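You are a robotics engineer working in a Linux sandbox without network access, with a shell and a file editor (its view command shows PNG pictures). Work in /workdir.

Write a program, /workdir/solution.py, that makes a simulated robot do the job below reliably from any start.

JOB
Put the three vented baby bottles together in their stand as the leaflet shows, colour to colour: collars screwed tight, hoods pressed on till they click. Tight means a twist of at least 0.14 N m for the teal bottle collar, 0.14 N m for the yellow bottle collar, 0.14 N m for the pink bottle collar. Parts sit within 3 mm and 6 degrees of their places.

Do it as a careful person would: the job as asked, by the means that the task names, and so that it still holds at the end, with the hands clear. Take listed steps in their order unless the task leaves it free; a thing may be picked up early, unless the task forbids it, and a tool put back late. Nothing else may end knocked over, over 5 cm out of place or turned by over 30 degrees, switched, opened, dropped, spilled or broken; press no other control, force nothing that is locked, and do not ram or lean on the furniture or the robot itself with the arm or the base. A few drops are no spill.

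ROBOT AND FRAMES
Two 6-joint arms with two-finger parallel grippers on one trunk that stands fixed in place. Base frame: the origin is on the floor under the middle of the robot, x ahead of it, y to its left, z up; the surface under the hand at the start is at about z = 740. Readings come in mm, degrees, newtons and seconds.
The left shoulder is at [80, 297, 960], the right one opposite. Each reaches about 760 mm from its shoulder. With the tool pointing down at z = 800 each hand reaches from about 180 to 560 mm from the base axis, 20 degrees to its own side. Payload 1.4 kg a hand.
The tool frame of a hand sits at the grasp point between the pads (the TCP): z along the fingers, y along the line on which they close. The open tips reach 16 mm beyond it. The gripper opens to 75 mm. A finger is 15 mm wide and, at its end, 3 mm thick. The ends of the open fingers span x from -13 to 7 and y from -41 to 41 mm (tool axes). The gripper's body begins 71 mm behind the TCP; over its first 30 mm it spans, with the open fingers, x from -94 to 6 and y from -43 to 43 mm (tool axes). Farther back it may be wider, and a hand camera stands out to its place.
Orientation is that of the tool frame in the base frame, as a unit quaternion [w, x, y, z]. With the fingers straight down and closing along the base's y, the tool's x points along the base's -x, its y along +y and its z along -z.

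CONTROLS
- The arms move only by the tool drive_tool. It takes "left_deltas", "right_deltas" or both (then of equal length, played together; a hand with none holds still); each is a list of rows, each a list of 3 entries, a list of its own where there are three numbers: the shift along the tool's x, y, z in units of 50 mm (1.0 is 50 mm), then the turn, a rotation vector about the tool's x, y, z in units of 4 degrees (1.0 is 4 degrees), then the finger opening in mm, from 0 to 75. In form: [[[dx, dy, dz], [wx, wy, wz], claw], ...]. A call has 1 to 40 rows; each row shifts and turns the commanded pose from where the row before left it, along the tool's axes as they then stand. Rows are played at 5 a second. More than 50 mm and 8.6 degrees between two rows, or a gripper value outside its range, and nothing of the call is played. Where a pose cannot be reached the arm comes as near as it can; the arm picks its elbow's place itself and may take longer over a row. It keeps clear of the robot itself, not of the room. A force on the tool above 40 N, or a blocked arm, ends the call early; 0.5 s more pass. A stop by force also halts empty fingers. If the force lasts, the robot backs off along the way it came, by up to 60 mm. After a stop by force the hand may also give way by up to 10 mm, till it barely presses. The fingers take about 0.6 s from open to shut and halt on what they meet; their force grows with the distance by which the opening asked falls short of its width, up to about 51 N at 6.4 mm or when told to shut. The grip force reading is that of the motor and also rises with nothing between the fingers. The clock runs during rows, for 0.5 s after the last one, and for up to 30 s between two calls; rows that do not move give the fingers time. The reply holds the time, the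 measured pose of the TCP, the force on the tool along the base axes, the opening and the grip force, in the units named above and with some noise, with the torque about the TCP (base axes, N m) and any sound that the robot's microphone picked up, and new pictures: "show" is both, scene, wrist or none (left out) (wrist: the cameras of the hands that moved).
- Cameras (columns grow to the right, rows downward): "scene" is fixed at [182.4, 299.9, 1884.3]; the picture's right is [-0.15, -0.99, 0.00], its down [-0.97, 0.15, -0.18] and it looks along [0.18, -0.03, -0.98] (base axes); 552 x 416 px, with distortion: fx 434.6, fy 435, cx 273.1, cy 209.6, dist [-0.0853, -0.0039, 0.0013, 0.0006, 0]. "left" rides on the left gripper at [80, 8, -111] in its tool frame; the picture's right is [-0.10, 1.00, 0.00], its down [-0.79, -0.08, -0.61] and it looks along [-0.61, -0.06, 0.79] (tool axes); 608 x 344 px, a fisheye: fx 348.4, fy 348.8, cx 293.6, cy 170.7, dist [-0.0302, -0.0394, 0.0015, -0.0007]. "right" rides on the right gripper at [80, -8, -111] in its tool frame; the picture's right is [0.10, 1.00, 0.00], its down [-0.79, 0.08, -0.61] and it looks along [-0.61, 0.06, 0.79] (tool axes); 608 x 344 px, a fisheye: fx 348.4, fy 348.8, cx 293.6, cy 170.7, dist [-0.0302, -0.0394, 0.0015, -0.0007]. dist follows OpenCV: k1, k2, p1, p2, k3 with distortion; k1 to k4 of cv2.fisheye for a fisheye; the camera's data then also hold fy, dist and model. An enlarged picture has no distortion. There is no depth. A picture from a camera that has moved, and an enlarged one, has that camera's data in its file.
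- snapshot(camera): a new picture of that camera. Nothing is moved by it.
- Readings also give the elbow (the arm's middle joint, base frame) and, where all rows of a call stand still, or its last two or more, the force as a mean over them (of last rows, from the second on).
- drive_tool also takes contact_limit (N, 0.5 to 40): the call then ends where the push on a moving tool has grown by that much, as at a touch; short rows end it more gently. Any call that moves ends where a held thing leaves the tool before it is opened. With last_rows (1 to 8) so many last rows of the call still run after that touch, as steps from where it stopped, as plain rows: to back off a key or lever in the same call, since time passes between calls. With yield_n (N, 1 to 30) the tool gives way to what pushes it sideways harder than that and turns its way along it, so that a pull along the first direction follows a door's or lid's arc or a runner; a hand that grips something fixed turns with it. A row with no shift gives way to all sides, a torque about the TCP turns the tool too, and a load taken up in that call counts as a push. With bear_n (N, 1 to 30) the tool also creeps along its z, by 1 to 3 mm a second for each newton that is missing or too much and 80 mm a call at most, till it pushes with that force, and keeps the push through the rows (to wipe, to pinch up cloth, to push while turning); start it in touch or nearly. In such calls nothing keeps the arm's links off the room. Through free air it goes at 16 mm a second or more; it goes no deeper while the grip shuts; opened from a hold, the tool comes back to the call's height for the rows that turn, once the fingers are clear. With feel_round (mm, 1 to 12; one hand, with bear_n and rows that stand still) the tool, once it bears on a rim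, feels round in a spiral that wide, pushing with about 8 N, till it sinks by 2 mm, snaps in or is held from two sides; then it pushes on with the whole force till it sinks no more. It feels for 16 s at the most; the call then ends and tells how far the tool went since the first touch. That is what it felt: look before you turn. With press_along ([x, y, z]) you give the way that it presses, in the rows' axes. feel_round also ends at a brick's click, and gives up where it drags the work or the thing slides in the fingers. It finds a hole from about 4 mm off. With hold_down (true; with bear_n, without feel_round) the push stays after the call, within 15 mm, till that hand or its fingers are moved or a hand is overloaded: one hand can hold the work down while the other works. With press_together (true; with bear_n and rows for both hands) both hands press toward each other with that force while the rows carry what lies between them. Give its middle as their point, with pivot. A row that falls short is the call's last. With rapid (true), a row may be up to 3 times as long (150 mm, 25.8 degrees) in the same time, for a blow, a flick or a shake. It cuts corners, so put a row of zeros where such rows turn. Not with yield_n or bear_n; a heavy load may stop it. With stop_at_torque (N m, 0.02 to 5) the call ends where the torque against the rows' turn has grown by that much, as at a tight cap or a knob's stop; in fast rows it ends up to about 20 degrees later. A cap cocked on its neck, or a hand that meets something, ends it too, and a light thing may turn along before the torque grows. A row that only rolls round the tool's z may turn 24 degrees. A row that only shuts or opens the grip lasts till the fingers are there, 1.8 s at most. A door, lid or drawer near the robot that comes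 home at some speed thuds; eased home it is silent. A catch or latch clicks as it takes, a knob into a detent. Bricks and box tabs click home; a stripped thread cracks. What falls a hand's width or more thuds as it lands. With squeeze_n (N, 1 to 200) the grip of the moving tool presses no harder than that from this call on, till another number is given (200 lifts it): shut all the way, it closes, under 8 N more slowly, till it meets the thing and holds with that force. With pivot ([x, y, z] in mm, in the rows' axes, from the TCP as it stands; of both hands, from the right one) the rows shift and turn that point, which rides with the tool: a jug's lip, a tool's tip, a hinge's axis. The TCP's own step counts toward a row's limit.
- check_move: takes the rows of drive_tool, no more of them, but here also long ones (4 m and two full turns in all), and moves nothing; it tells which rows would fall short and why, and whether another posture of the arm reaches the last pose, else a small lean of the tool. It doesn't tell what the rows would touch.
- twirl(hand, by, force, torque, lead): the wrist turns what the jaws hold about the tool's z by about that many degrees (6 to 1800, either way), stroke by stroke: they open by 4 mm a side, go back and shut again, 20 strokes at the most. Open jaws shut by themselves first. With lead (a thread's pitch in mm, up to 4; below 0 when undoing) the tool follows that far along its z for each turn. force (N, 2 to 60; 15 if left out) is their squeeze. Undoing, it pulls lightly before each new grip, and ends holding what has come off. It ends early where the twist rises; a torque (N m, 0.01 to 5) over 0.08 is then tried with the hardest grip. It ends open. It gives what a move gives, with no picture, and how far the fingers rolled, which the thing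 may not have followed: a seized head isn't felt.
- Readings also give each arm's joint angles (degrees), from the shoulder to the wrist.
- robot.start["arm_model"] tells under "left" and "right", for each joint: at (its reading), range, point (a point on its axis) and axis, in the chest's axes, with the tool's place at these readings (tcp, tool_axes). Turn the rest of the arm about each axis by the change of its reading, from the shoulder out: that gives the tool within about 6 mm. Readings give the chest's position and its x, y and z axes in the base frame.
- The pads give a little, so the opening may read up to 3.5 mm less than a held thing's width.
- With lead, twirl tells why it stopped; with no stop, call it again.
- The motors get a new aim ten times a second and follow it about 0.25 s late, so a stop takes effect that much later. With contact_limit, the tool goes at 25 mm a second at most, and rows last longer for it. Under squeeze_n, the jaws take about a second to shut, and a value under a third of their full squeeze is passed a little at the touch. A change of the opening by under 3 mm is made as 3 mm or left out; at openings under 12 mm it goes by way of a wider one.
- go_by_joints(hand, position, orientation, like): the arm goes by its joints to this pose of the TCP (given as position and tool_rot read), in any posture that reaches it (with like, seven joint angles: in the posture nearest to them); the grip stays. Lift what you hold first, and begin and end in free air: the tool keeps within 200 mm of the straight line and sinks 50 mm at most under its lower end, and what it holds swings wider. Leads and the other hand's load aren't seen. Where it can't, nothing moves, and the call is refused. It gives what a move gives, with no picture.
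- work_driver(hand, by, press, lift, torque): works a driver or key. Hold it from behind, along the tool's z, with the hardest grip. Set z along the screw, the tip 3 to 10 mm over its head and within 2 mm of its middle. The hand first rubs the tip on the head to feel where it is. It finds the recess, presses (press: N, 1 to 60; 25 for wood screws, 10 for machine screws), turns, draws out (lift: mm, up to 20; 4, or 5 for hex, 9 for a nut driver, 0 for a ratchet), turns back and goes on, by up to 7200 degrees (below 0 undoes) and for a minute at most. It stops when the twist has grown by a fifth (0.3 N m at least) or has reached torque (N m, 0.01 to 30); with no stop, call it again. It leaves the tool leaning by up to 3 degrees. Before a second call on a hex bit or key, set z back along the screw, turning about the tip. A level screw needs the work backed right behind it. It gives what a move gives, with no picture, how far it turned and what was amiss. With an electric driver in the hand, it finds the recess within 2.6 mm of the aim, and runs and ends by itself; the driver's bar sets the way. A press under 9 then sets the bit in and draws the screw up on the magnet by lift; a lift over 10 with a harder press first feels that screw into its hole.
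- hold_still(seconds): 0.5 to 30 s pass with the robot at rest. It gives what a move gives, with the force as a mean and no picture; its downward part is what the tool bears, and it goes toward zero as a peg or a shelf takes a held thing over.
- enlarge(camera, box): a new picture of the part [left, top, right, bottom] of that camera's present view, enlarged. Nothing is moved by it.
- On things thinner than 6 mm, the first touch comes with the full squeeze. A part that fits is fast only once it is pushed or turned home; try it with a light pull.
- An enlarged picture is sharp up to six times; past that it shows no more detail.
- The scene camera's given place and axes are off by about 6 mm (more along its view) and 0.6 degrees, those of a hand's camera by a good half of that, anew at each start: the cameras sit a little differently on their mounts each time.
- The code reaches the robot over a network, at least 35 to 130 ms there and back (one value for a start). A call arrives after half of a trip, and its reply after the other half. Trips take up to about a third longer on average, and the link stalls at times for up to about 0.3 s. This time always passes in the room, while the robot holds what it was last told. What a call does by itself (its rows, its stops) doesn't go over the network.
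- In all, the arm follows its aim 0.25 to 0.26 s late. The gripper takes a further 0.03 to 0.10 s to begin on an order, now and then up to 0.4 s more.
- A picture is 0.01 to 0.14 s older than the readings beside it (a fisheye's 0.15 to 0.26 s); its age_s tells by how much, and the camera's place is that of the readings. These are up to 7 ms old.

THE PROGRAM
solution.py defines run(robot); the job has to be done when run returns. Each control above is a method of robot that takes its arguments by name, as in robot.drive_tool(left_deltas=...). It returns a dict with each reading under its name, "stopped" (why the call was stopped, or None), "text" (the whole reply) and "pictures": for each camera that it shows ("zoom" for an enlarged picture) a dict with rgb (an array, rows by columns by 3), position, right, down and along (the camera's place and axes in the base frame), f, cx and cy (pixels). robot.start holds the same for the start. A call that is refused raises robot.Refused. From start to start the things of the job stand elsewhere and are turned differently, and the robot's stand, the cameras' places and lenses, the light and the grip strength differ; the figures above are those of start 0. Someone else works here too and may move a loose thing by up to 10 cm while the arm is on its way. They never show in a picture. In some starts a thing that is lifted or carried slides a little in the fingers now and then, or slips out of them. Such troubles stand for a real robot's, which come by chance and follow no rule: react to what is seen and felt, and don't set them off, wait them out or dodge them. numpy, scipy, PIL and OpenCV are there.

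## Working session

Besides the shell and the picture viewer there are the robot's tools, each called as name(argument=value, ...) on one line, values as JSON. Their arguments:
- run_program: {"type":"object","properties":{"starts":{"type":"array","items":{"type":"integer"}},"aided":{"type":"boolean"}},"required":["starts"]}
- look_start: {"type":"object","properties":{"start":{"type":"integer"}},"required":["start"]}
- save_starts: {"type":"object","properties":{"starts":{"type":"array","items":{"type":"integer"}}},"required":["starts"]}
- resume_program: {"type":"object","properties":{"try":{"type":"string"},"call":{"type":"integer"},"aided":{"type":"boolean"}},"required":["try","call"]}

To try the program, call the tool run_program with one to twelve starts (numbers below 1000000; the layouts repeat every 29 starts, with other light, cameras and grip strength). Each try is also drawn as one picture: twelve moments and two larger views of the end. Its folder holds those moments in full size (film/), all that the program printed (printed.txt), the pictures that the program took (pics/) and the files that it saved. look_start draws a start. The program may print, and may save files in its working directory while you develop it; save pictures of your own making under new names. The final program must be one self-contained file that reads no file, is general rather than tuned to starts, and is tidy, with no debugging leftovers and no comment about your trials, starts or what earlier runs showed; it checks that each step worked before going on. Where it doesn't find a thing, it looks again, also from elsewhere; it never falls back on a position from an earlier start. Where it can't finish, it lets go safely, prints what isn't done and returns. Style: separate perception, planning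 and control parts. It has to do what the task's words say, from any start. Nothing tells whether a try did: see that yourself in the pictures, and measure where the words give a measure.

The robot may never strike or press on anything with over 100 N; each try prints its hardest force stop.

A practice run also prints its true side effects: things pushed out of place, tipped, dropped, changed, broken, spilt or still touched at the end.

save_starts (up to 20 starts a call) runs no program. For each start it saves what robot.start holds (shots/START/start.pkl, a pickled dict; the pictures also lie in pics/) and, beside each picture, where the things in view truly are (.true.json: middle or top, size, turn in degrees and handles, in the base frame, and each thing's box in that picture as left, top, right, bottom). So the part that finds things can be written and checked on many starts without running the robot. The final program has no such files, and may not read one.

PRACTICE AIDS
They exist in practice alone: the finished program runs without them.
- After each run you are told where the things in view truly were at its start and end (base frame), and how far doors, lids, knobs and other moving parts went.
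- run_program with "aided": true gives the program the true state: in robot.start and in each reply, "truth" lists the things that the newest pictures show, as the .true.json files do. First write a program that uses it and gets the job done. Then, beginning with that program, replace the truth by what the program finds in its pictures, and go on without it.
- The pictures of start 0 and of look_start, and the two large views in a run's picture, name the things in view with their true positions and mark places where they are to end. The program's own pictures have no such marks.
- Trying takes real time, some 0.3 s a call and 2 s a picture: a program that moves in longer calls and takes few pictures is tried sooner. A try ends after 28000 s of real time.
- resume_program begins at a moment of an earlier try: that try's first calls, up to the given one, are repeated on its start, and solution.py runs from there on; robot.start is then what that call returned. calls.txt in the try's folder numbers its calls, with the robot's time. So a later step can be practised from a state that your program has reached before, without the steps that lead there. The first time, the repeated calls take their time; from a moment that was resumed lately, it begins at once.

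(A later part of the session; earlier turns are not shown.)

```bash
cd /workdir && cat src/f_planning.py src/g_control.py
```

```text
# ======================================================================================
# Planning: how to hold each part, which arm takes it, and the ways between the things.
# ======================================================================================

class Setback(Exception):
    """A step did not work out; the job looks again and retries it."""


LEANS = np.array([-30, -20, -10, 0, 8, 15, 22, 28, 34, 40, 45, 49, 52, 55, 64]) * DEG
SIDE_LEANS = np.array([-150, -135, -120, -105, -90, -75, -60, -45, 78, 90, 105, 120, 135, 150]) * DEG
APPROACH = 75.0
HEADROOM = 14.0
PARKED = {"left": np.array([65, -35, 130, 70, 0, 0]) * DEG, "right": np.array([-12, -35, 130, 70, 0, 0]) * DEG}
WAITING = {"left": np.array([25, -12, 108, 72, 0, 0]) * DEG, "right": np.array([-5, -12, 108, 72, 0, 0]) * DEG}
LOOKOUTS = {"left": np.array([(-20, -10, 110, 76, 0, -20), (-32, 10, 82, 76, -10, -40), (-10, 20, 70, 70, 0, -15),
                              (-8, 10, 82, 76, 0, -40), (2, 20, 72, 76, 10, 5), (20, 18, 80, 62, 0, -40)]) * DEG,
            "right": np.array([(40, -10, 102, 76, 0, 40), (30, 20, 72, 76, -10, 0), (0, 10, 90, 70, 0, -40),
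                               (-10, -10, 110, 76, 10, -20)]) * DEG}

Move = collections.namedtuple("Move", "cost side part held spot")
Move.__doc__ = "An arm takes a part so that it sits as held in the tool's frame; spot is a stopover, if any."


def opening_for(place):
    """How far the fingers open round a part at a place; round an upright vent, wider than its flange."""
    return 54.0 if place.kind == "vent" and place.axis[2] > 0.9 else HANDLING[place.kind].width + 18


def in_hand(part, lean, height=None):
    """A part in the frame of the tool that pinches it with this lean against its axis."""
    axis = UP @ tool_axes(0, lean)
    height = height or HANDLING[part.kind].grip + 2.2 * ramp(lean ** 2, 0, (50 * DEG) ** 2)
    return part.moved(PINCH - axis * height, axis)


def holds(part):
    """The ways to hold a part that serve to set it into its place."""
    return [in_hand(part, lean) for lean in LEANS]


def side_holds(part):
    """More ways to hold a part, which only serve to lay it down elsewhere; a vent may be taken by its tube."""
    if part.kind != "vent":
        return [in_hand(part, lean, HANDLING[part.kind].grip) for lean in SIDE_LEANS]
    return [in_hand(part, lean * DEG) for lean in (-42, 78, 88, 97)] + [
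        in_hand(part, lean, height) for lean in SIDE_LEANS if not -50 * DEG < lean < 85 * DEG for height in (36, 17)]


def ways_to_lie(part):
    return [resting(part, part.middle()[:2], OTHER_TILTS[part.kind][0] * DEG, yaw * DEG) for yaw in range(0, 360, 45)]


def centred(held):
    """A part in the tool's frame, once the closing fingers have brought it square and to their middle."""
    height, axis = pinched_at(held), unit(held.axis * [1, 0, 1])
    return held.moved(held.at(height) * [1, 0, 1] - height * axis, axis)


def carrying(held, place, axes, spins=0.0):
    """The tool's pose nearest to these axes that has the held part at a place, then spun round the part's axis."""
    frame = place.axes()
    axes = frame @ rot_z(spins) @ frame.T @ swing(axes @ held.axis, place.axis) @ axes
    return place.foot - axes @ held.foot, axes


def way_out(place, axes):
    """The shift that takes a part clear of the table, of what it sits in or of what it lies under."""
    if place.kind == "vent" and abs(place.axis[2]) < 0.9:
        return HEADROOM * UP - axes[..., 2] * [90, 90, 8]
    if place.foot[2] < TABLE + 4 or place.axis[2] < 0.9:
        return HEADROOM * UP - 20 * axes[..., 2]
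    return (HEADROOM + HANDLING[place.kind].entry) * UP


def filled(corners, spacing):
    """Points on all lines between the corners of a convex body."""
    share = np.linspace(0, 1, 40)[:, None, None, None]
    points = (corners[:, None] * share + corners * (1 - share)).reshape(-1, 3)
    return points[np.unique(np.round(points / spacing), axis=0, return_index=True)[1]]


def box(low, high):
    return np.array(list(itertools.product(*zip(low, high))), float)


@functools.lru_cache(maxsize=None)
def hand_points(side, opening):
    """Points on the fingers, the gripper's body and its camera, in the tool's frame."""
    finger = np.vstack([filled(piece, spacing) for piece, spacing in zip(FINGER_PIECES, (3, 9, 22))])
    fingers = [(finger + [0, opening / 2, 0]) * [1, sign, 1] for sign in (-1, 1)]
    body = filled(box((-74, -30, -230), (-14, 30, -90)), 30)
    bracket = np.linspace((0, 0, -125), (87, -8 * SIDES[side], -124), 10)
    camera = bracket[-1] + filled(box([-12] * 3, [12] * 3), 12) @ rot_y(38 * DEG)
    return np.vstack([*fingers, body, camera, bracket])


def strain(q):
    """How awkward postures are: near a joint's limit, with the wrist far round or the elbow almost straight."""
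    margin = freedom(q)
    cost = (8 * DEG / np.maximum(margin, DEG)) ** 2 + (q[..., 4] / (45 * DEG)) ** 2 + (q[..., 5] / (110 * DEG)) ** 2
    cost += (np.maximum(58 * DEG - q[..., 2], 0) / (10 * DEG)) ** 2
    return np.where(margin > 2.5 * DEG, cost, np.inf)


class Terrain:
    """How high things stand over each spot of the table, grown by several margins."""

    CELL, CORNER, SIZE = 2.0, np.array([60.0, -700.0]), np.array([440, 780])
    MARGINS = np.array([0, 2, 4, 7, 11, 16, 24])
    PENALTIES = np.array([300, 50, 16, 6, 2.2, 0.8, 0.25, 0])

    def __init__(self, points, wall):
        heights = np.zeros(self.SIZE, np.float32)
        np.maximum.at(heights, self.cells(points), points[:, 2])
        x, y = self.CORNER[:, None, None] + self.CELL * np.indices(self.SIZE)
        heights[(x < 165) & (np.abs(y) < 425)] = 895
        heights[np.hypot(x - 60, np.abs(y) - 300) < 62] = 1010
        heights[(y < wall) | (x > 900) | (x > 790) & (y < -280)] = 1200
        discs = (cv2.getStructuringElement(cv2.MORPH_ELLIPSE, (m // 2 * 2 + 1,) * 2) for m in self.MARGINS)
        self.levels = np.dstack([cv2.dilate(heights, disc) + m for disc, m in zip(discs, self.MARGINS.tolist())])

    def cells(self, points):
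        index = np.clip(((points[..., :2] - self.CORNER) / self.CELL + 0.5).astype(int), 0, self.SIZE - 1)
        return index[..., 0], index[..., 1]

    def crowding(self, points, table_weights=1.0):
        """A cost for each set of points that grows as it nears something."""
        kept = (points[..., 2:] > self.levels[self.cells(points)]).all(-2).sum(-1)
        over_table = np.searchsorted(self.MARGINS, ((points[..., 2] - TABLE + 3) * table_weights - 3).min(-1))
        return self.PENALTIES[np.minimum(kept, over_table)]

    def cost(self, cloud, tcps, axes):
        """The crowding of points in a tool's frame at some poses; the fingertips may brush the table."""
        return self.crowding(tcps[..., None, :] + cloud @ axes.swapaxes(-1, -2), 1 + 11 * ramp(cloud[:, 2], -30, 0))

    def sight_cost(self, eyes, point):
        """A cost for each eye whose line of sight to a point is cut."""
        lines = point + unit(eyes - point)[..., None, :] * np.arange(45, 260, 6)[:, None]
        return np.minimum(self.crowding(lines, 9.0), 20) / 4


class Planner:
    """Chooses grips, stopovers and routes from what the eyes know."""

    RAISE = np.array([0, -1, 0, 0.8, 0, 0]) * DEG
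    SPINS = np.arange(360, 0, -6) * DEG
    DIRECT, AWKWARD, HOPELESS = 22.0, 70.0, 200.0

    def __init__(self, eyes, arms):
        self.eyes, self.arms, self.wall = eyes, arms, WALL
        self.failed_grips = []

    def reluctance(self, side, held):
        """A cost for a grip like those that have failed more than once since the job last got on."""
        failures = sum(side == failed_side and held.kind == failed.kind and angle_between(held.axis, failed.axis) < 0.17
                       for failed_side, failed in self.failed_grips)
        return 8 * max(failures - 1, 0)

    def terrain(self, without=None, more=()):
        """The terrain of all things but a part itself and those on one plumb line with it."""
        bodies = self.eyes.atlas.bodies + self.eyes.stacked()
        self.wall = min([self.wall] + [body.foot[1] - 110 for body in bodies if self.eyes.merits.get(body, 0) > 2])
        ring = heading(np.arange(0, 360, 3) * DEG)
        plates = [well.at(8) + radius * ring for well in self.eyes.known("well") for radius in (36, 45)]
        bodies = [body for body in bodies if without is None or flat_distance(body.middle(), without.middle()) > 12]
        return Terrain(np.vstack([np.zeros((1, 3)), *plates, *more]
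                                 + [thing.points(2.5) for thing in bodies + self.eyes.slabs]), self.wall)

    def cloud(self, arm):
        hand = hand_points(arm.side, round(arm.gap))
        return np.vstack([hand, arm.held.points(8)]) if arm.held else hand

    def spin_costs(self, side, held, place, terrain, approach=True, lift=True):
        """The cost of holding a part at a place at each spin, with the empty hand's approach and the lift out."""
        model, cloud = self.arms[side].model, hand_points(side, opening_for(place))
        tcps, axes = carrying(held, place, np.eye(3), self.SPINS)
        poses = np.array([tcps + way_out(place, axes)] * lift
                         + [tcps - k * APPROACH * axes[..., 2] for k in ((0, 0.4, 1) if approach else (0,))])
        costs = strain(model.joints(poses, axes)).max(0)
        if place.kind == "hood" and place.foot[2] > TABLE + 100:
            costs += 25 * ramp(angle_between(held.axis, -UP), 38 * DEG, 55 * DEG)  # a leaning wrist can't press hard
        fit = np.isfinite(costs)
        if fit.any():
            costs[fit] += terrain.cost(cloud, poses[:, fit], axes[fit]).max(0)
            costs[fit] += terrain.sight_cost(poses[-1, fit] + axes[fit] @ model.mount()[0], place.at(pinched_at(held)))
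            if abs(place.axis[2]) < 0.9:
                costs[fit] += terrain.cost(held.points(8), poses[0, fit], axes[fit])
        return costs, axes

    def stance(self, side, held, place, terrain=None):
        """The least cost of having a held part at a place, and the tool's axes for it."""
        costs, axes = self.spin_costs(side, held, place, terrain or self.terrain(place))
        return costs.min(), axes[costs.argmin()]

    def grips(self, place, terrain=None, ways=holds):
        """For each arm and each way to hold it, the cost of having a part at this place."""
        terrain = terrain or self.terrain(place)
        return np.array([[self.stance(side, held, place, terrain)[0] for held in ways(place)] for side in SIDES])

    def move(self, part, costs, spot=None, ways=holds):
        """The best of the grips that have these costs."""
        costs = costs + (((LEANS - 12 * DEG) / (25 * DEG)) ** 2 if ways is holds else 5)
        costs += [[self.reluctance(side, held) for held in ways(part)] for side in SIDES]
        arm, way = np.unravel_index(costs.argmin(), costs.shape)
        return Move(costs.min(), list(SIDES)[arm], part, ways(part)[way], spot)

    def free_spots(self, part, terrain, count):
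        """Upright places for a part on free table, the roomiest and most central first."""
        spots = np.array(list(itertools.product(range(270, 531, 20), range(-240, 461, 20), [TABLE])))
        costs = np.hypot(spots[:, 0] - 370, spots[:, 1] * 0.6) / 50
        for radius, height, weight in ((28, 1, 1), (50, 1, 0.01), (75, 50, 0.01), (110, 60, 0.005)):
            disc = np.vstack([heading(np.arange(24) * 15 * DEG) * radius * k for k in (1, 0.5)])
            costs += weight * terrain.crowding(spots[:, None] + disc + height * UP, 99.0)
        chosen = []
        for spot in spots[np.argsort(costs)]:
            if len(chosen) < count and all(flat_distance(spot, other.foot) > 45 for other in chosen):
                chosen.append(part.moved(spot, UP))
        return chosen

    def best_move(self, errands):
        """The best first move for any of the errands (part, seat, added cost) and its seat; by stopovers if need be."""
        grips = functools.lru_cache(maxsize=None)(self.grips)
        choices = [(self.move(part, grips(part) + grips(seat) + extra), seat) for part, seat, extra in errands]
        part, seat, extra = min(errands, key=lambda errand: grips(errand[0]).min() + grips(errand[1]).min() + errand[2])
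        terrain = self.terrain(part)

        def best():
            return min(choices, key=lambda choice: choice[0].cost)

        def onward(spot):
            return self.move(spot, grips(spot, terrain) + grips(seat)).cost + extra + 6

        if best()[0].cost > self.DIRECT:
            choices += [(self.move(part, grips(part) + grips(spot, terrain) + onward(spot), spot), seat)
                        for spot in self.free_spots(part, terrain, 6)]
        if best()[0].cost > self.AWKWARD:
            for spot in self.free_spots(part, terrain, 3):
                for laid in ways_to_lie(spot):
                    stood_up = self.move(laid, grips(laid, terrain) + grips(spot, terrain)).cost + onward(spot) + 15
                    rest = min(onward(laid), stood_up) + 15
                    for ways in (holds, side_holds) if rest < best()[0].cost else ():
                        costs = grips(part, terrain, ways) + grips(laid, terrain, ways) + rest
                        choices.append((self.move(part, costs, laid, ways), seat))
        return best()

    def stopover(self, arm):
        """A place on the table for the part in an arm's hand: upright if that can be done."""
        terrain = self.terrain()
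        spots = self.free_spots(arm.held, terrain, 14)
        return min(spots + ways_to_lie(spots[0]),
                   key=lambda spot: self.stance(arm.side, arm.held, spot, terrain)[0] + 50 * (not stands(spot)))

    def stroke(self, side, held, place, terrain, approach):
        """The widest clockwise turn round a part's axis: its cost, the tool's axes at its start, and its angle."""
        costs, axes = self.spin_costs(side, held, place, terrain, approach=False, lift=False)
        ends = 0.3 * self.spin_costs(side, held, place, terrain, lift=False)[0] if approach else costs
        best = (np.inf, axes[0], 0)
        for steps in (25, 20, 16, 13, 10, 8, 6, 4):
            all_along = [np.roll(costs, -k) for k in range(steps + 1)]
            worst = np.max(all_along + [ends, np.minimum(np.roll(ends, -steps), 20)], axis=0) + 60 / steps
            best = min(best, (worst.min(), axes[worst.argmin()], steps * 6 * DEG), key=lambda choice: choice[0])
        return best

    def screwing(self, collar):
        """The arm, the grip, the first axes and the angle of the strokes that run a collar down in the stand."""
        terrain, choices = self.terrain(collar), []
        for side, lean in itertools.product(SIDES, LEANS[LEANS > 0]):
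            held = in_hand(collar, lean)
            cost, axes, angle = self.stroke(side, held, collar, terrain, approach=True)
            cost += ((lean - 14 * DEG) / (15 * DEG)) ** 2 + self.reluctance(side, held)
            choices.append((cost, side, held, axes, angle))
        best = min(choices, key=lambda choice: choice[0])
        if best[0] > self.HOPELESS:
            raise Setback(f"no way to turn the {collar}")
        return best[1:]

    def meeting(self, arm, helper):
        """Where an arm holds a bottle out: the place, the arm's axes and stroke, and its helper's grip and axes."""
        terrain, choices, s = self.terrain(), [], SIDES[arm.side]
        held = in_hand(arm.held, 90 * DEG, 32)
        for x, y, z, bearing, tilt in itertools.product((340, 390), (20, 70), (900, 940, 980), (55, 80), (50, 65)):
            axis = UP * np.cos(tilt * DEG) - heading(s * bearing * DEG) * np.sin(tilt * DEG)
            place = arm.held.moved(np.array([x, -s * y, z]) - axis * HANDLING["capped"].grip, axis)
            cost, axes, angle = self.stroke(arm.side, arm.held, place, terrain, approach=False)
            costs, helper_axes = self.spin_costs(helper.side, held, place, terrain)
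            cost += costs.min() + 3 * terrain.crowding(place.points(8) - 12 * UP) + z / 60
            choices.append((cost, place, axes, angle, held, helper_axes[costs.argmin()]))
        return min(choices, key=lambda choice: choice[0])[1:]

    def vantages(self, arm, body, near):
        """Postures near a given one from which a hand's camera sees a part from several sides, the best first."""
        point = body.at(0.7 * body.shape.height)
        bearing = np.arctan2(*(point - arm_base(arm.side))[1::-1])
        turns, leans, aside, far = np.array(list(itertools.product(
            np.arange(-60, 61, 20) * DEG, np.arange(-25, 46, 14) * DEG, (-0.36, 0.36) if arm.held else (0,),
            (260, 320, 400)))).T
        axes = tool_axes(bearing + turns, leans)
        rays = np.einsum("nij,nj->ni", axes, unit(np.c_[np.full(len(far), -0.42), aside, np.ones(len(far))]))
        eyes = point - far[:, None] * rays
        tcps = eyes - axes @ arm.model.mount()[0]
        q, terrain, chosen = arm.model.joints(tcps, axes), self.terrain(), []
        costs = (strain(q) + np.nan_to_num(np.abs(q - near).max(1)) + leans ** 2 + far / 80
                 + np.maximum(900 - tcps[:, 2], 0) / 8 + 3 * terrain.cost(self.cloud(arm), tcps - 15 * UP, axes)
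                 + 2 * self.terrain(body).sight_cost(eyes, point))
        while len(chosen) < 3 and costs.min() < 100:
            chosen.append(q[costs.argmin()])
            costs = costs + 30 * ramp(rays @ rays[costs.argmin()], np.cos(35 * DEG), 1)
        return chosen

    def route(self, arm, goal, more=()):
        """A path of joint angles to a goal that rises over whatever is in the way."""
        if not freedom(goal) > 0:
            raise Setback("a place is out of reach")
        paths = []
        for first, last in itertools.product((0, 4, 9, 15, 23), repeat=2):
            corners = np.clip([arm.q, arm.q + first * self.RAISE, goal + last * self.RAISE, goal],
                              JOINT_LOW, JOINT_HIGH)
            legs = np.vstack([np.linspace(a, b, n) for a, b, n in zip(corners, corners[1:], (6, 24, 6))])
            paths.append(np.vstack([(legs[:-2] + legs[1:-1] + legs[2:]) / 3, goal]))
        tcps, axes = arm.model.tool(np.array(paths))
        crowding = self.terrain(more=more).cost(self.cloud(arm), tcps - 10 * UP, axes)
        steps = np.linalg.norm(np.diff(tcps, axis=1, prepend=tcps[:, :1]), axis=2)
        return paths[(steps * (1 + 6 * crowding)).sum(1).argmin()]


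# ======================================================================================
# Control, part 1: two soft arms with friction in their joints.
# ======================================================================================

class Rig:
    """The link to the robot: keeps both arms' readings up to date and notes what is heard."""

    def __init__(self, robot, models):
        self.robot, self.heard = robot, ""
        self.arms = {side: Arm(self, models[side], robot.start) for side in SIDES}

    def drive(self, arm, rows, **options):
        try:
            reply = self.robot.drive_tool(**{arm.side + "_deltas": rows}, **options)
        except self.robot.Refused as refusal:
            raise Setback("a move was refused") from refusal
        self.heard += " ".join(line for line in reply["text"].splitlines() if line.startswith("heard"))
        for each in self.arms.values():
            each.read(reply)
        if reply["stopped"] or "out of reach" in reply["text"]:
            self.aim_anew(reply)
            raise Setback(reply["stopped"] or "the arm can't get there")

    def aim_anew(self, reply):
        """After a call that has ended early, the rows go on from where the hands are."""
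        for side, arm in self.arms.items():
            if reply["stopped"] or f"{side} hand out of reach" in reply["text"]:
                arm.aim = forward(side, arm.q)
            if f"{side} hand out of reach" in reply["text"]:
                with contextlib.suppress(self.robot.Refused):
                    arm.read(self.robot.go_by_joints(hand=side, position=reply[side + "_position"],
                                                     orientation=reply[side + "_tool_rot"]))


class Arm:
    """Drives one arm in joint space. Each joint's aim leads the joint by what its friction takes."""

    STIFFNESS = np.array([80.0, 80.0, 80.0, 10.0, 10.0, 10.0])
    FRICTION = np.array([0.45, 0.55, 0.98, 1.14, 0.95, 0.9]) * DEG
    FRICTION_BY_LOAD = np.array([0, 0.12, 0, 0.11, 0, 0]) * DEG
    SAG = np.array([0, -0.32, -0.15, -0.03, 0, 0]) * DEG
    LAG = np.array([0, 0, 0, 0.09, 0.09, 0.09])
    LEAST_STEP = np.array([0.03, 0.03, 0.03, 0.06, 0.08, 0.15]) * DEG
    PLAY = 0.12 * DEG
    SCATTER = np.array([0.1, 0.17, 0.25, 0.25, 0.2, 0.15]) * DEG
    DRIFT = np.r_[np.full(3, 0.45), np.full(3, 0.06 * DEG)]
    FINE = [0, 1, 3]
    RUN_UP = np.array([0.45, -1.2, 0, -1.0, 0, 0]) * DEG

    def __init__(self, rig, model, readings):
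        self.rig, self.side, self.model = rig, model.side, model
        self.read(readings)
        self.aim, self.claw = forward(self.side, self.q), self.gap
        self.slack, self.held, self.taken = np.zeros(6), None, None

    def read(self, reply):
        side, s = self.side, SIDES[self.side]
        j = reply[side + "_joint angles"]
        q = np.array([s * j[0], j[1], j[3], j[4], s * (j[5] - 90), s * j[6]]) * DEG
        shifts = jacobian(side, q)[:3]
        missing = np.array(reply[side + "_position"]) - forward(side, q)[0]
        self.q = q + shifts.T @ np.linalg.solve(shifts @ shifts.T + np.eye(3) * (0.2 / (0.03 * DEG)) ** 2, missing)
        self.gap = float(np.clip(reply[side + "_finger_gap"], 0, WIDEST))
        self.moment = np.array(reply[side + "_moment"])

    def pose(self):
        return self.model.tool(self.q, self.slack)

    def where(self, spot):
        """Where a spot that rides with the tool is."""
        tcp, axes = self.pose()
        return tcp + axes @ spot

    def play(self, aims):
        """Sends joint aims as rows of tool steps, one aim to a row unless the step is too long."""
        rows, poses = [], []
        tcp, axes = self.aim
        for goal, goal_axes in zip(*forward(self.side, np.array(aims))):
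            shift, spin = goal - tcp, turn_of(axes.T @ goal_axes)
            parts = int(max(np.linalg.norm(shift) / 49, np.linalg.norm(spin) / (8.5 * DEG))) + 1
            for _ in range(parts):
                rows.append([(axes.T @ shift / parts / 50).tolist(), (spin / parts / (4 * DEG)).tolist(), self.claw])
                tcp, axes = tcp + shift / parts, axes @ turn(spin / parts)
                poses.append((tcp, axes))
        for first in range(0, len(rows), 40):
            self.rig.drive(self, rows[first:first + 40])
            self.aim = poses[first:first + 40][-1]

    def follow(self, path, push=0.0, free=False):
        """Takes the joints along a path, a point to a row: through free air, or pushing down with some force."""
        if (freedom(np.array(path)) < min(freedom(self.q), 0) - 2 * DEG).any():
            raise Setback("the way leads out of reach")
        aims, leads, start, at, way = [], [], self.q, self.q, np.zeros(6)
        for q, force in zip(path, np.broadcast_to(push, len(path))):
            going = np.abs(q - at) > self.LEAST_STEP
            way, step = np.where(going, np.sign(q - at), way), np.where(going, q - at, 0)
            at, self.slack = at + step, np.clip(self.slack + step / self.PLAY, -1, 1)
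            tcp, axes = forward(self.side, q)
            load = jacobian(self.side, q, tcp + axes @ PINCH)[2] * -force / 1000
            aims.append(at + self.SAG + load / self.STIFFNESS)
            leads.append(way * (self.FRICTION + self.FRICTION_BY_LOAD * np.abs(weight_torques(self.side, q))))
        speeds = np.gradient(np.array([self.q, *path, path[-1]]), 0.2, axis=0)[1:-1]
        self.play([*(np.array(aims) + leads + speeds * self.LAG), *(aims[-1] + k * leads[-1] for k in (1, 0.5))])
        if free:
            self.trim(path[-1], (way != 0) | (np.abs(self.q - start) > self.SCATTER))

    def trim(self, goal, moved):
        """The pose that the rows add up to drifts from the one reckoned here; what the joints miss by tells how far."""
        rates = (np.linalg.inv(jacobian(self.side, self.q)) * self.DRIFT / self.SCATTER[:, None])[moved]
        misses = np.clip((self.q - goal) / self.SCATTER, -3.5, 3.5)[moved]
        drift = self.DRIFT * np.linalg.solve(rates.T @ rates + np.eye(6), rates.T @ misses)
        self.aim = self.aim[0] + drift[:3], turn(drift[3:]) @ self.aim[1]

    def travel(self, path, pace=34.0, **manner):
        """Goes along a fine path of joint angles at about pace mm to a row, starting and ending gently."""
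        path = np.array([self.q, *path])
        tcps, axes = forward(self.side, path)
        turns = np.arccos(np.clip(((axes[1:] * axes[:-1]).sum((1, 2)) - 1) / 2, -1, 1))
        steps = np.max([np.linalg.norm(np.diff(tcps, axis=0), axis=1) / pace, turns / (6 * DEG),
                        np.abs(np.diff(path[:, 1:4], axis=0)).max(1) / (5 * DEG)], axis=0)
        lengths = np.r_[0, np.cumsum(np.nan_to_num(steps))]
        count = int(lengths[-1] + 4)
        speed = np.minimum(np.minimum(np.arange(count) + 1, (count - np.arange(count)) ** 2 / 5), 3)
        marks = lengths[-1] * np.cumsum(speed) / speed.sum()
        self.follow(np.array([np.interp(marks, lengths, angles) for angles in path.T]).T, **manner)

    def glide(self, tcp, axes, pace=12.0):
        """Takes the pinch point along a straight line; where it must, the tool leans outward to stay within reach."""
        start, start_axes = self.where(PINCH), self.pose()[1]
        share = np.linspace(0, 1, 9)[1:, None]
        turns = Rotation.from_rotvec(share * turn_of(axes @ start_axes.T)).as_matrix() @ start_axes
        leans = (rot_z(self.q[0]) @ rot_y(np.arange(20) * -DEG) @ rot_z(-self.q[0]))[:, None] @ turns
        slack = np.clip(self.slack + np.nan_to_num(self.model.joints(tcp, axes) - self.q) / self.PLAY, -1, 1)
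        q = self.model.joints(start + (tcp + axes @ PINCH - start) * share - leans @ PINCH, leans, slack)
        self.travel(q[(freedom(q) > DEG).argmax(0), np.arange(len(share))], pace)

    def fine_step(self, spot, goal):
        """The turns of base, shoulder and pitch joint that take a spot of the tool to a goal, and their levers."""
        step, levers = np.zeros((2, 6))
        for _ in range(3):
            tcp, axes = self.model.tool(self.q + step, self.slack)
            point = forward(self.side, self.q + step)[0] + axes @ spot
            rates = jacobian(self.side, self.q + step, point)[:3, self.FINE]
            step[self.FINE] += np.linalg.solve(rates, goal - tcp - axes @ spot)
            levers[self.FINE] = np.linalg.norm(rates, axis=0)
        return step, levers

    def settle(self, spot, goal, across, height=np.inf):
        """Repeats a short run-up with each joint that friction has left off its mark; tells whether any was.

        With no tolerance in height the shoulder stays, so that sinking is all that is left to do.
        """
        steer = np.zeros(6)
        for attempt in range(8):
            step, levers = self.fine_step(spot, goal)
            off = np.abs(step) * levers > [across, height, 1, across, 1, 1]
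            if not off.any():
                break
            steer += 0.3 * step * off * (attempt > 0)
            play = (-np.sign(self.RUN_UP) - self.slack) * self.model.errors[ArmModel.PLAY]
            stroke = np.outer((0.7, 1, 1, 0.6, 0.3, 0.1, 0), self.RUN_UP)
            self.follow(self.q + off * (step + play + steer + stroke), free=True)
        return attempt > 0

    def sink(self, spot, height):
        """Lowers a spot of the tool to a height by the shoulder alone, which keeps it on a known arc."""
        step = np.zeros(6)
        step[1] = (height - self.where(spot)[2]) / jacobian(self.side, self.q, self.where(spot))[2, 1]
        self.follow([self.q + k * step for k in (0.25, 0.5, 0.7, 0.85, 0.95, 1)])

    def orbit(self, centre, axis, angle, push=0.0, advance=0.0, start=None):
        """Turns the hand clockwise round an axis through its pinch point, from its present axes or from start."""
        share = np.linspace(0, 1, int(abs(angle) / (5 * DEG)) + 2)[1:, None]
        axes = Rotation.from_rotvec(-share * angle * axis).as_matrix() @ (self.pose()[1] if start is None else start)
        self.travel(self.model.joints(centre - share * advance * axis - axes @ PINCH, axes), push=push)

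    def grip(self, opening, squeeze=None):
        self.claw = float(min(opening, WIDEST))
        self.rig.drive(self, [[[0, 0, 0], [0, 0, 0], self.claw]] * 2, **({"squeeze_n": squeeze} if squeeze else {}))
```

```bash
cd /workdir && cat src/d_atlas.py src/e_eyes.py
```

```text
# ======================================================================================
# Perception, part 3: one filter for the errors of arms and cameras and the parts' places.
# ======================================================================================

def besides(things, *excluded):
    return [thing for thing in things if thing not in excluded]


def register(view, bodies, screens, doubt, prior):
    """Corrects the pose of a view by the bodies in it; doubt is the angle by which they may seem off."""
    def all_edges(spacing):
        found = [Edges.of(view, body, besides(screens, body), spacing) for body in bodies]
        return Edges.joined([edges.only(edges.outline) for edges in found])

    if doubt > 0.35 * DEG:
        edges = all_edges(5)
        if len(edges) < 10:
            return
        edges = edges.only(np.unique(np.linspace(0, len(edges) - 1, 250).astype(int)))
        best, sweep = (0, view.axes), np.arange(-20, 21) * 0.4 * DEG
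        sweep = sweep[np.abs(sweep) <= 3 * doubt]
        for roll in sweep[np.abs(np.arange(len(sweep)) - len(sweep) // 2) % 4 == 0]:
            turns = np.array(list(itertools.product(sweep, sweep, [roll])))
            choices = view.axes @ Rotation.from_rotvec(turns).as_matrix()
            merits = edges.evidence(view, view.project_own((edges.points - view.eye) @ choices))
            best = max(best, (merits.max(), choices[merits.argmax()]), key=lambda choice: choice[0])
        view.axes = best[1]
    total = np.zeros(6)
    for reach in (10, 8, 6, 4, 3, 2) if doubt > 0.7 * DEG else (4, 2):
        edges = all_edges(6)
        if len(edges) < 10:
            return
        step, _ = robust_step(view.leverage(edges), *edges.match(view, reach), reach / 3, 4 * prior, -total)
        view.shift(step)
        total += step


class Atlas:
    """A Kalman filter over the scene camera's error, both arms' errors and the foot of every known part."""

    COLUMNS = {"scene": np.arange(6), "left": np.arange(6, 33), "right": np.arange(33, 60)}
    JITTER = np.diag(np.r_[np.full(3, 0.3), np.full(3, 0.1 * DEG)] ** 2)
    DRIFT = np.r_[np.array([0.03, 0.03, 0.03, 0.05, 0.05, 0.05]) * DEG, np.zeros(21)]

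    def __init__(self):
        self.models = {side: ArmModel(side) for side in SIDES}
        self.state = np.r_[np.zeros(6), ArmModel.EXPECTED, ArmModel.EXPECTED]
        self.covariance = np.diag(np.r_[7, 7, 9, np.full(3, 0.6 * DEG), ArmModel.SPREAD, ArmModel.SPREAD] ** 2)
        self.bodies = []

    def columns(self, body):
        return 60 + 3 * self.bodies.index(body) + np.arange(3)

    def add(self, body, spread=(30, 30, 0.3)):
        self.bodies.append(body)
        self.state = np.r_[self.state, body.foot]
        self.covariance = np.pad(self.covariance, (0, 3))
        self.loosen(body, spread)

    def remove(self, body):
        columns = self.columns(body)
        self.state = np.delete(self.state, columns)
        self.covariance = np.delete(np.delete(self.covariance, columns, 0), columns, 1)
        self.bodies.remove(body)

    def loosen(self, body, spread):
        columns = self.columns(body)
        self.covariance[columns, columns] += np.square(spread)

    def adopt(self, state, covariance):
        self.state, self.covariance = state, (covariance + covariance.T) / 2
        for side, model in self.models.items():
            model.errors = state[self.COLUMNS[side]]
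        for body, foot in zip(self.bodies, state[60:].reshape(-1, 3)):
            body.foot = foot.copy()

    def learn_mount(self, side, picture, gap):
        """Takes the hand camera's place on its gripper from the outline of the open fingers."""
        model, view, columns = self.models[side], View(picture), self.COLUMNS[side][ArmModel.MOUNT]
        view.eye, view.axes = model.mount()
        information = fit_mount(view, gap)
        seen = np.r_[view.eye - model.nominal_mount[0], turn_of(view.axes @ model.nominal_mount[1].T)]
        noise = 4 * np.linalg.inv(information + 1e-4 * np.eye(6)) + self.JITTER
        gain = self.covariance[:, columns] @ np.linalg.inv(self.covariance[np.ix_(columns, columns)] + noise)
        self.adopt(self.state + gain @ (seen - self.state[columns]), self.covariance - gain @ self.covariance[columns])

    def sight_lines(self, camera, bodies, state):
        """The bodies' middles in a camera's axes, and how they follow the state and the camera's pose."""
        columns = self.COLUMNS[camera.name]
        eye, axes = camera.pose(state[columns])
        nudged = [camera.pose(state[columns] + 1e-5 * e) for e in np.eye(len(columns))]
        by_errors = np.array([np.r_[e - eye, turn_of(a @ axes.T)] for e, a in nudged]).T / 1e-5
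        rays = np.array([state[self.columns(body)] + body.middle() - body.foot - eye for body in bodies])
        by_pose = np.vstack([axes.T @ np.hstack([-np.eye(3), np.cross(np.eye(3), ray)]) for ray in rays])
        by_state = np.zeros((len(by_pose), len(state)))
        by_state[:, columns] = by_pose @ by_errors
        for k, body in enumerate(bodies):
            by_state[3 * k:3 * k + 3, self.columns(body)] = axes.T
        return (rays @ axes).ravel(), by_state, by_pose, by_errors

    def landmarks(self, view):
        shown = [body for body in self.bodies if view.shows(view.project(body.middle()), -15)
                 and (body.middle() - view.eye) @ view.axes[:, 2] > 40]
        return sorted(shown, key=lambda body: np.linalg.norm(body.middle() - view.eye))

    def orient(self, view, camera, screens):
        """Finds the pose of a new view from the known parts in it."""
        columns, bodies = self.COLUMNS[camera.name], self.landmarks(view)[:12]
        if camera.name in SIDES:
            self.covariance[columns, columns] += self.DRIFT ** 2
        if bodies:
            rays, by_state, _, by_errors = self.sight_lines(camera, bodies, self.state)
            spreads = np.diag(by_state @ self.covariance @ by_state.T).reshape(-1, 3)[:, :2].mean(1)
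            doubt = np.median(np.sqrt(spreads) / np.linalg.norm(rays.reshape(-1, 3), axis=1))
            prior = by_errors @ self.covariance[np.ix_(columns, columns)] @ by_errors.T + 9 * self.JITTER
            register(view, bodies, screens, doubt, np.linalg.inv(prior))

    def learn(self, view, camera, screens, most=None, among=None):
        """Updates everything from an oriented view; returns the parts that it shows where they were thought."""
        fits = {body: Fit(view, body, besides(screens, body), sway=sway_of(body), reaches=(4, 2, 1.5))
                for body in self.landmarks(view)[:most] if among is None or body in among}
        bodies = [body for body, fit in fits.items() if fit.quality > 0.55 and fit.count >= 14]
        while bodies:
            seen = np.ravel([(fits[body].body.middle() - view.eye) @ view.axes for body in bodies])
            noise = block_diag(*(view.axes.T @ fits[body].scatter(view) @ view.axes for body in bodies))
            state = self.state
            for _ in range(2):
                rays, by_state, by_pose, _ = self.sight_lines(camera, bodies, state)
                surprise = seen - rays + by_state @ (state - self.state)
                weight = np.linalg.inv(by_state @ self.covariance @ by_state.T
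                                       + by_pose @ self.JITTER @ by_pose.T + noise)
                gain = self.covariance @ by_state.T @ weight
                state = self.state + gain @ surprise
            pulls = (weight @ surprise).reshape(-1, 3)
            oddness = [pull @ np.linalg.solve(weight[3 * k:3 * k + 3, 3 * k:3 * k + 3], pull)
                       for k, pull in enumerate(pulls)]
            if max(oddness) < 25:
                self.adopt(state, self.covariance - gain @ by_state @ self.covariance)
                break
            del bodies[int(np.argmax(oddness))]
        view.eye, view.axes = camera.pose(self.state[self.COLUMNS[camera.name]])
        return bodies


class SceneCamera:
    name = "scene"

    def __init__(self, view):
        self.eye, self.axes = view.eye, view.axes

    def pose(self, errors):
        return self.eye + errors[:3], turn(errors[3:]) @ self.axes


class HandCamera:
    def __init__(self, side, q, slack):
        self.name, self.q, self.slack, self.model = side, q, slack, ArmModel(side)

    def pose(self, errors):
        self.model.errors = errors
        return self.model.camera(self.q, self.slack)


# ======================================================================================
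# Perception, part 4: taking pictures and keeping track of every part.
# ======================================================================================

INVENTORY = [(kind, colour) for kind in ("well", "collar", "hood") for colour in COLOURS] \
    + [(kind, None) for kind in ("bottle", "vent", "teat")] * 3

Handling = collections.namedtuple("Handling", "grip width least squeeze seat entry narrow mouth slack capture")
Handling.__doc__ = """How a part is held and where it goes.

grip, width: the height at which it is pinched and its width there; least: the narrowest gap that still holds it;
squeeze: the force on it (N); seat: the height of its foot in the stand;
entry: how far above that it is clear of what lies below; narrow: how far above that the close fit begins;
mouth: the height on the part of the rim that enters that fit; slack: how much too high it may seem and be home;
capture: from how far aside it slips home by itself when it is let go or pressed.
"""
HANDLING = {"bottle": Handling(64.0, 52.0, 35, 25, 8.0, 24.0, 22.0, 0.0, 5.0, 0),
            "vent": Handling(86.2, 14.0, 4, 15, 44.0, 72.0, 4.0, 68.0, 1.8, 0),
            "teat": Handling(10.5, 30.4, 16, 8, 118.0, 13.0, 2.5, 0.0, 1.8, 1.3),
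            "collar": Handling(9.5, 49.0, 35, 25, 109.0, 49.0, 8.0, 0.0, 3.0, 0),
            "capped": Handling(105.5, 49.0, 35, 35, 8.0, 24.0, 22.0, 0.0, 5.0, 0),
            "hood": Handling(13.0, 50.5, 35, 30, 120.0, 38.0, 3.0, 0.0, 2.0, 2.3)}
RESTS_ON = {"bottle": None, "vent": "bottle", "teat": "vent", "collar": "teat", "capped": None, "hood": "capped"}

Sighting = collections.namedtuple("Sighting", "misfit part")


def top_of(well):
    return well.stack[-1].kind if well.stack else None


def takes(well, part):
    """Whether a part is the one that goes into a well next."""
    return part.kind != "well" and part.colour in (None, well.colour) and RESTS_ON[part.kind] == top_of(well)


def misfit(part, seat, squeezed=False):
    """How badly a part sits on its seat; under 1 is good. In the fingers it may hover a little above it."""
    how = HANDLING[part.kind]
    above, aside = (part.at(how.mouth) - seat.at(how.mouth))[2], flat_distance(part.at(how.mouth), seat.foot)
    slack = 4.2 if squeezed and aside < how.capture else how.slack
    return max(above / slack, aside / 3.5, angle_between(part.axis, UP) / ((4.5 if squeezed else 3.8) * DEG))


def pinched_at(held):
    """The height at which a part, given in the tool's frame, is between the fingertips."""
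    return (PINCH - held.foot) @ held.axis


def nearer_to(seen, expected, height, eye, share, most):
    """A picture tells distance poorly: a part moved along its ray by a share of the way to its expected distance."""
    ray = unit(seen.at(height) - eye)
    return seen.moved(seen.foot + ray * np.clip(share * (expected.at(height) - seen.at(height)) @ ray, -most, most))


def at_likely_distance(seen, expected, height, eye):
    """A held part, moved along its ray to agree with how it was taken, give or take a slide downward."""
    ray, off = unit(seen.at(height) - eye), seen.at(height) - expected.at(height)
    weights, trust = np.array([0.8, 0.8, 2.0]) ** -2, 1.6 ** -2
    step = -(off * weights) @ ray / ((ray * weights) @ ray + trust)
    return seen.moved(seen.foot + step * ray) if (off + step * ray) ** 2 @ weights + trust * step ** 2 < 8 else seen


class Eyes:
    """Knows what is where: the loose parts and wells (in the atlas), what the wells hold, and the fixtures."""

    def __init__(self, robot, arms, atlas):
        self.robot, self.arms, self.atlas = robot, arms, atlas
        self.stacks = {colour: [] for colour in COLOURS}
        self.inventory = list(INVENTORY)
        self.slabs, self.merits, self.confirmed = [], {}, []

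    def known(self, kind, colour=None):
        """The loose parts or wells of a kind, the surest first."""
        bodies = [body for body in self.atlas.bodies if body.kind == kind and colour in (None, body.colour)]
        return sorted(bodies, key=lambda body: -self.merits[body])

    def well(self, colour):
        return next(iter(self.known("well", colour)), None)

    def held(self):
        return [arm.held.carried(*arm.pose()) for arm in self.arms.values() if arm.held]

    def stacked(self):
        return [part for well in self.known("well") for part in well.contents()]

    def lying_on(self, well):
        """Loose parts that have come to rest askew in a well or on what it holds."""
        return [body for body in self.atlas.bodies
                if body.kind != "well" and self.merits[body] > 1 and flat_distance(body.middle(), well.foot) < 22]

    def things(self):
        return self.atlas.bodies + self.stacked() + self.slabs

    def note(self, body, merit=1.0, spread=(30, 30, 0.3)):
        if body.kind == "well":
            body.stack = self.stacks[body.colour]
        self.atlas.add(body, spread)
        self.merits[body] = merit

    def doubt(self, bodies):
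        """Has these parts count as missing, so that the next views are searched for them."""
        self.merits.update({body: 0.5 for body in bodies if body in self.merits})

    def forget(self, body):
        if body in self.merits:
            self.atlas.remove(body)
            del self.merits[body]

    def patterns(self, entries):
        return [Body(kind, colour, np.zeros(3), stack=self.stacks[colour] if kind == "well" else ())
                for kind, colour in dict.fromkeys(entries)]

    def missing(self):
        """Patterns of the parts that haven't been seen in one place at least twice."""
        present = [body for body in self.atlas.bodies if self.merits[body] > 1]
        present += [part for stack in self.stacks.values() for part in stack] + self.held()
        return self.patterns((kind, colour) for kind, colour in self.inventory if self.inventory.count((kind, colour))
                             > sum(body.kind == kind and colour in (None, body.colour) for body in present))

    def unite(self, colour):
        """From now on a bottle and what is screwed onto it count as one part."""
        for entry in (("bottle", None), ("vent", None), ("teat", None), ("collar", colour)):
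            self.inventory.remove(entry)
        self.inventory.append(("capped", colour))
        self.stacks[colour][:] = [Body("capped", colour, self.stacks[colour][0].foot)]

    def scene_view(self):
        """The scene camera's picture of the table, put together from enlarged tiles."""
        whole = View(self.robot.start["pictures"]["scene"])
        corners = whole.project(list(itertools.product((150, 480, 820), (-550, 100, 750), (TABLE, TABLE + 120))))
        low, high = np.maximum(corners.min(0), 0), np.minimum(corners.max(0), whole.size)
        cuts = [np.linspace(a, b, int((b - a) / 220) + 2) for a, b in zip(low, high)]
        boxes = [np.clip([left - 8, top - 8, right + 8, bottom + 8], 0, np.tile(whole.size, 2))
                 for left, right in zip(cuts[0], cuts[0][1:]) for top, bottom in zip(cuts[1], cuts[1][1:])]
        view = View(mosaic([self.robot.enlarge(camera="scene", box=box.astype(int).tolist())["pictures"]["zoom"]
                            for box in boxes]))
        return view, SceneCamera(view)

    def hand_view(self, arm, calibrate):
        picture = self.robot.snapshot(camera=arm.side)["pictures"][arm.side]
        if calibrate:
            self.atlas.learn_mount(arm.side, picture, arm.gap)
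        return View(picture), HandCamera(arm.side, arm.q, arm.slack)

    def look(self, arm=None, survey=False, toppled=False):
        """Takes a picture with a hand's camera or the scene's and brings the knowledge up to date by it."""
        view, camera = self.hand_view(arm, survey) if arm else self.scene_view()
        view.eye, view.axes = camera.pose(self.atlas.state[Atlas.COLUMNS[camera.name]])
        if arm:
            hide_fingers(view, *arm.pose(), arm.gap)
        self.atlas.orient(view, camera, self.things() + self.held())
        self.confirmed = self.review(view, camera, 10 if arm and not survey else 30)
        wanted = self.patterns(self.inventory) if survey else self.missing()
        if wanted:
            self.discover(view, camera, wanted, toppled)
        if toppled:
            self.search_seats(view)
        return view

    def review(self, view, camera, most):
        """Learns from the parts that are where they were, and forgets those where the bare table shows."""
        screens = self.things() + self.held()
        confirmed = self.atlas.learn(view, camera, screens, most)
        for body in self.atlas.landmarks(view):
            others = besides(screens, body)
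            if body in confirmed and not miscoloured(view, body, others):
                self.merits[body] += 1
                if body.kind == "bottle":
                    body.colour = band_colour(view, body, others) or body.colour
            elif body in confirmed or (colour_share(view, body, others, view.palette().maps["table"]) or 0) > 0.7:
                self.forget(body)
        return [body for body in confirmed if body in self.merits]

    def discover(self, view, camera, wanted, toppled):
        """Searches a view for parts; a find takes the place of a like part that wasn't confirmed in that spot."""
        doubtful = besides(self.atlas.landmarks(view), *self.confirmed)
        known = besides(self.atlas.bodies, *doubtful) + self.stacked() + self.held()
        found, new = find_parts(Plan([view]), wanted, known, self.slabs, toppled), []
        for body, merit in found.items():
            rivals = [other for other in doubtful if other in self.merits and material(other) == material(body)
                      and overlap_in(view, body, other)]
            if any(self.merits[rival] > 2.5 for rival in rivals) or any(
                    clash(body, other) for other in besides(self.atlas.bodies, *rivals)):
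                continue
            if body.kind == "bottle":
                body.colour = band_colour(view, body, known + besides(found, body))
            for rival in rivals:
                self.forget(rival)
                if rival.kind == body.kind and body.colour in (None, rival.colour):
                    rival.foot, rival.axis, body = body.foot, body.axis, rival
            self.note(body, merit, (30, 30, 0.3 if stands(body) else 2))
            new.append(body)
        self.confirmed += self.atlas.learn(view, camera, self.things() + self.held(), among=new)

    def screens(self, part):
        """All things but the one that stands for this part."""
        return [thing for thing in self.things() + self.held() if not (
            isinstance(thing, Body) and thing.kind == part.kind and np.allclose(thing.foot, part.foot, atol=9))]

    def locate(self, view, guess, sway=0.0, spread=(3, 3, 2), faint=False):
        """A close measurement of a part that is about where it is thought to be, or None if it doesn't show there.

        With faint, a weak outline will do where it has the right colour within.
        """
        others = self.screens(guess)
        near, far = (Fit(view, start, others, spread, sway) for start in (guess, confirm(view, guess, others)[1]))
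        fit = far if far.quality > near.quality + 0.1 else near
        needed = 0.3 if faint and has_its_colour(view, fit.body, others) else 0.5
        return fit.body if fit.quality > needed and fit.count >= 25 else None

    def relocate(self, view, part, height):
        """A part between the open fingers, moved to where the view shows its point at this height."""
        shifts = np.array(list(itertools.product(np.arange(-6, 6.1, 2), repeat=3)))
        fit = seek(view, part, self.screens(part), [np.zeros(3)], shifts, (3, 3, 3), height)
        if fit.quality < 0.55 or fit.count < 25:
            return part
        step = nearer_to(fit.body, part, height, view.eye, 0.5, 1.5).at(height) - part.at(height)
        return part.moved(part.foot + step)

    def seat(self, view, well, part):
        """Where a part belongs in a well, going by the bottle under it where the view shows that."""
        base = well.contents()[0] if well.stack and part.kind not in ("bottle", "capped") else well
        seen = self.locate(view, base, spread=(1.5, 1.5, 1)) or base
        return part.moved(seen.at(HANDLING[part.kind].seat - (base.foot - well.foot)[2]), UP)

    def find_on_seat(self, view, seat):
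        """The part that is on a seat, askew or not, or None."""
        others = self.screens(seat)
        turns = [np.zeros(3)] + [tilt * DEG * heading(k * 45 * DEG) for tilt in (9, 18) for k in range(8)]
        shifts = np.array(list(itertools.product((-4, -2, 0, 2, 4), (-4, -2, 0, 2, 4), np.arange(-4, 13, 1.5))))
        fit = seek(view, seat, others, turns, shifts, (2, 2, 3), HANDLING[seat.kind].mouth)
        needed = 0.55 if has_its_colour(view, fit.body, others) else 0.75
        return fit.body if fit.quality > needed and fit.count >= 25 else None

    def audit(self, view, well):
        """The top part in a well as a view shows it and how badly it sits, or None if it doesn't show."""
        seat = self.seat(view, well, well.stack[-1])
        seen = self.find_on_seat(view, seat)
        if seen is None:
            return None
        seen = nearer_to(seen, seat, HANDLING[seat.kind].mouth, view.eye, 1, 2.8)
        return Sighting(misfit(seen, seat), seen)

    def collar_height(self, view, well):
        """How high over the well's foot a view shows the collar's foot; infinite if it doesn't show."""
        bottle, *_, collar = well.contents()
        bottle, collar = self.locate(view, bottle), self.locate(view, collar.moved(collar.at(-3)), 2 * DEG)
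        return well.stack[0].foot[2] + (collar.foot - bottle.foot)[2] if bottle and collar else np.inf

    def search_seats(self, view):
        """Notes as loose any missing part that has dropped onto its seat."""
        for well, part in itertools.product(self.known("well"), self.missing()):
            if takes(well, part):
                seen = self.find_on_seat(view, self.seat(view, well, part))
                if seen and not any(body.kind == seen.kind and clash(body, seen) for body in self.atlas.bodies):
                    self.note(seen, 0.9, (2, 2, 2))

    def refit_held(self, view, arm):
        """Measures how a part sits in the fingers, where it may have slid or swung; tells whether it shows there."""
        tcp, axes = arm.pose()
        known, across = arm.held.carried(tcp, axes), axes[:, 1]
        pivot = pinched_at(arm.held)
        give = max(1 - arm.gap / HANDLING["teat"].width, 0) * (known.kind == "teat")
        shifts = np.arange(-6, 12.1)[:, None, None] * -UP + np.array([-2, 0, 2])[:, None] * np.cross(across, UP)
        fit = seek(view, known, self.things(), np.arange(-50, 51, 5)[:, None] * DEG * across, shifts.reshape(-1, 3),
                   (1, 1, 2), pivot, np.eye(3) - give * np.outer(across, across))
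        if fit.quality > 0.5:
            arm.held = at_likely_distance(fit.body, arm.taken.carried(tcp, axes), pivot, view.eye).within(tcp, axes)
        return fit.quality > 0.33
```

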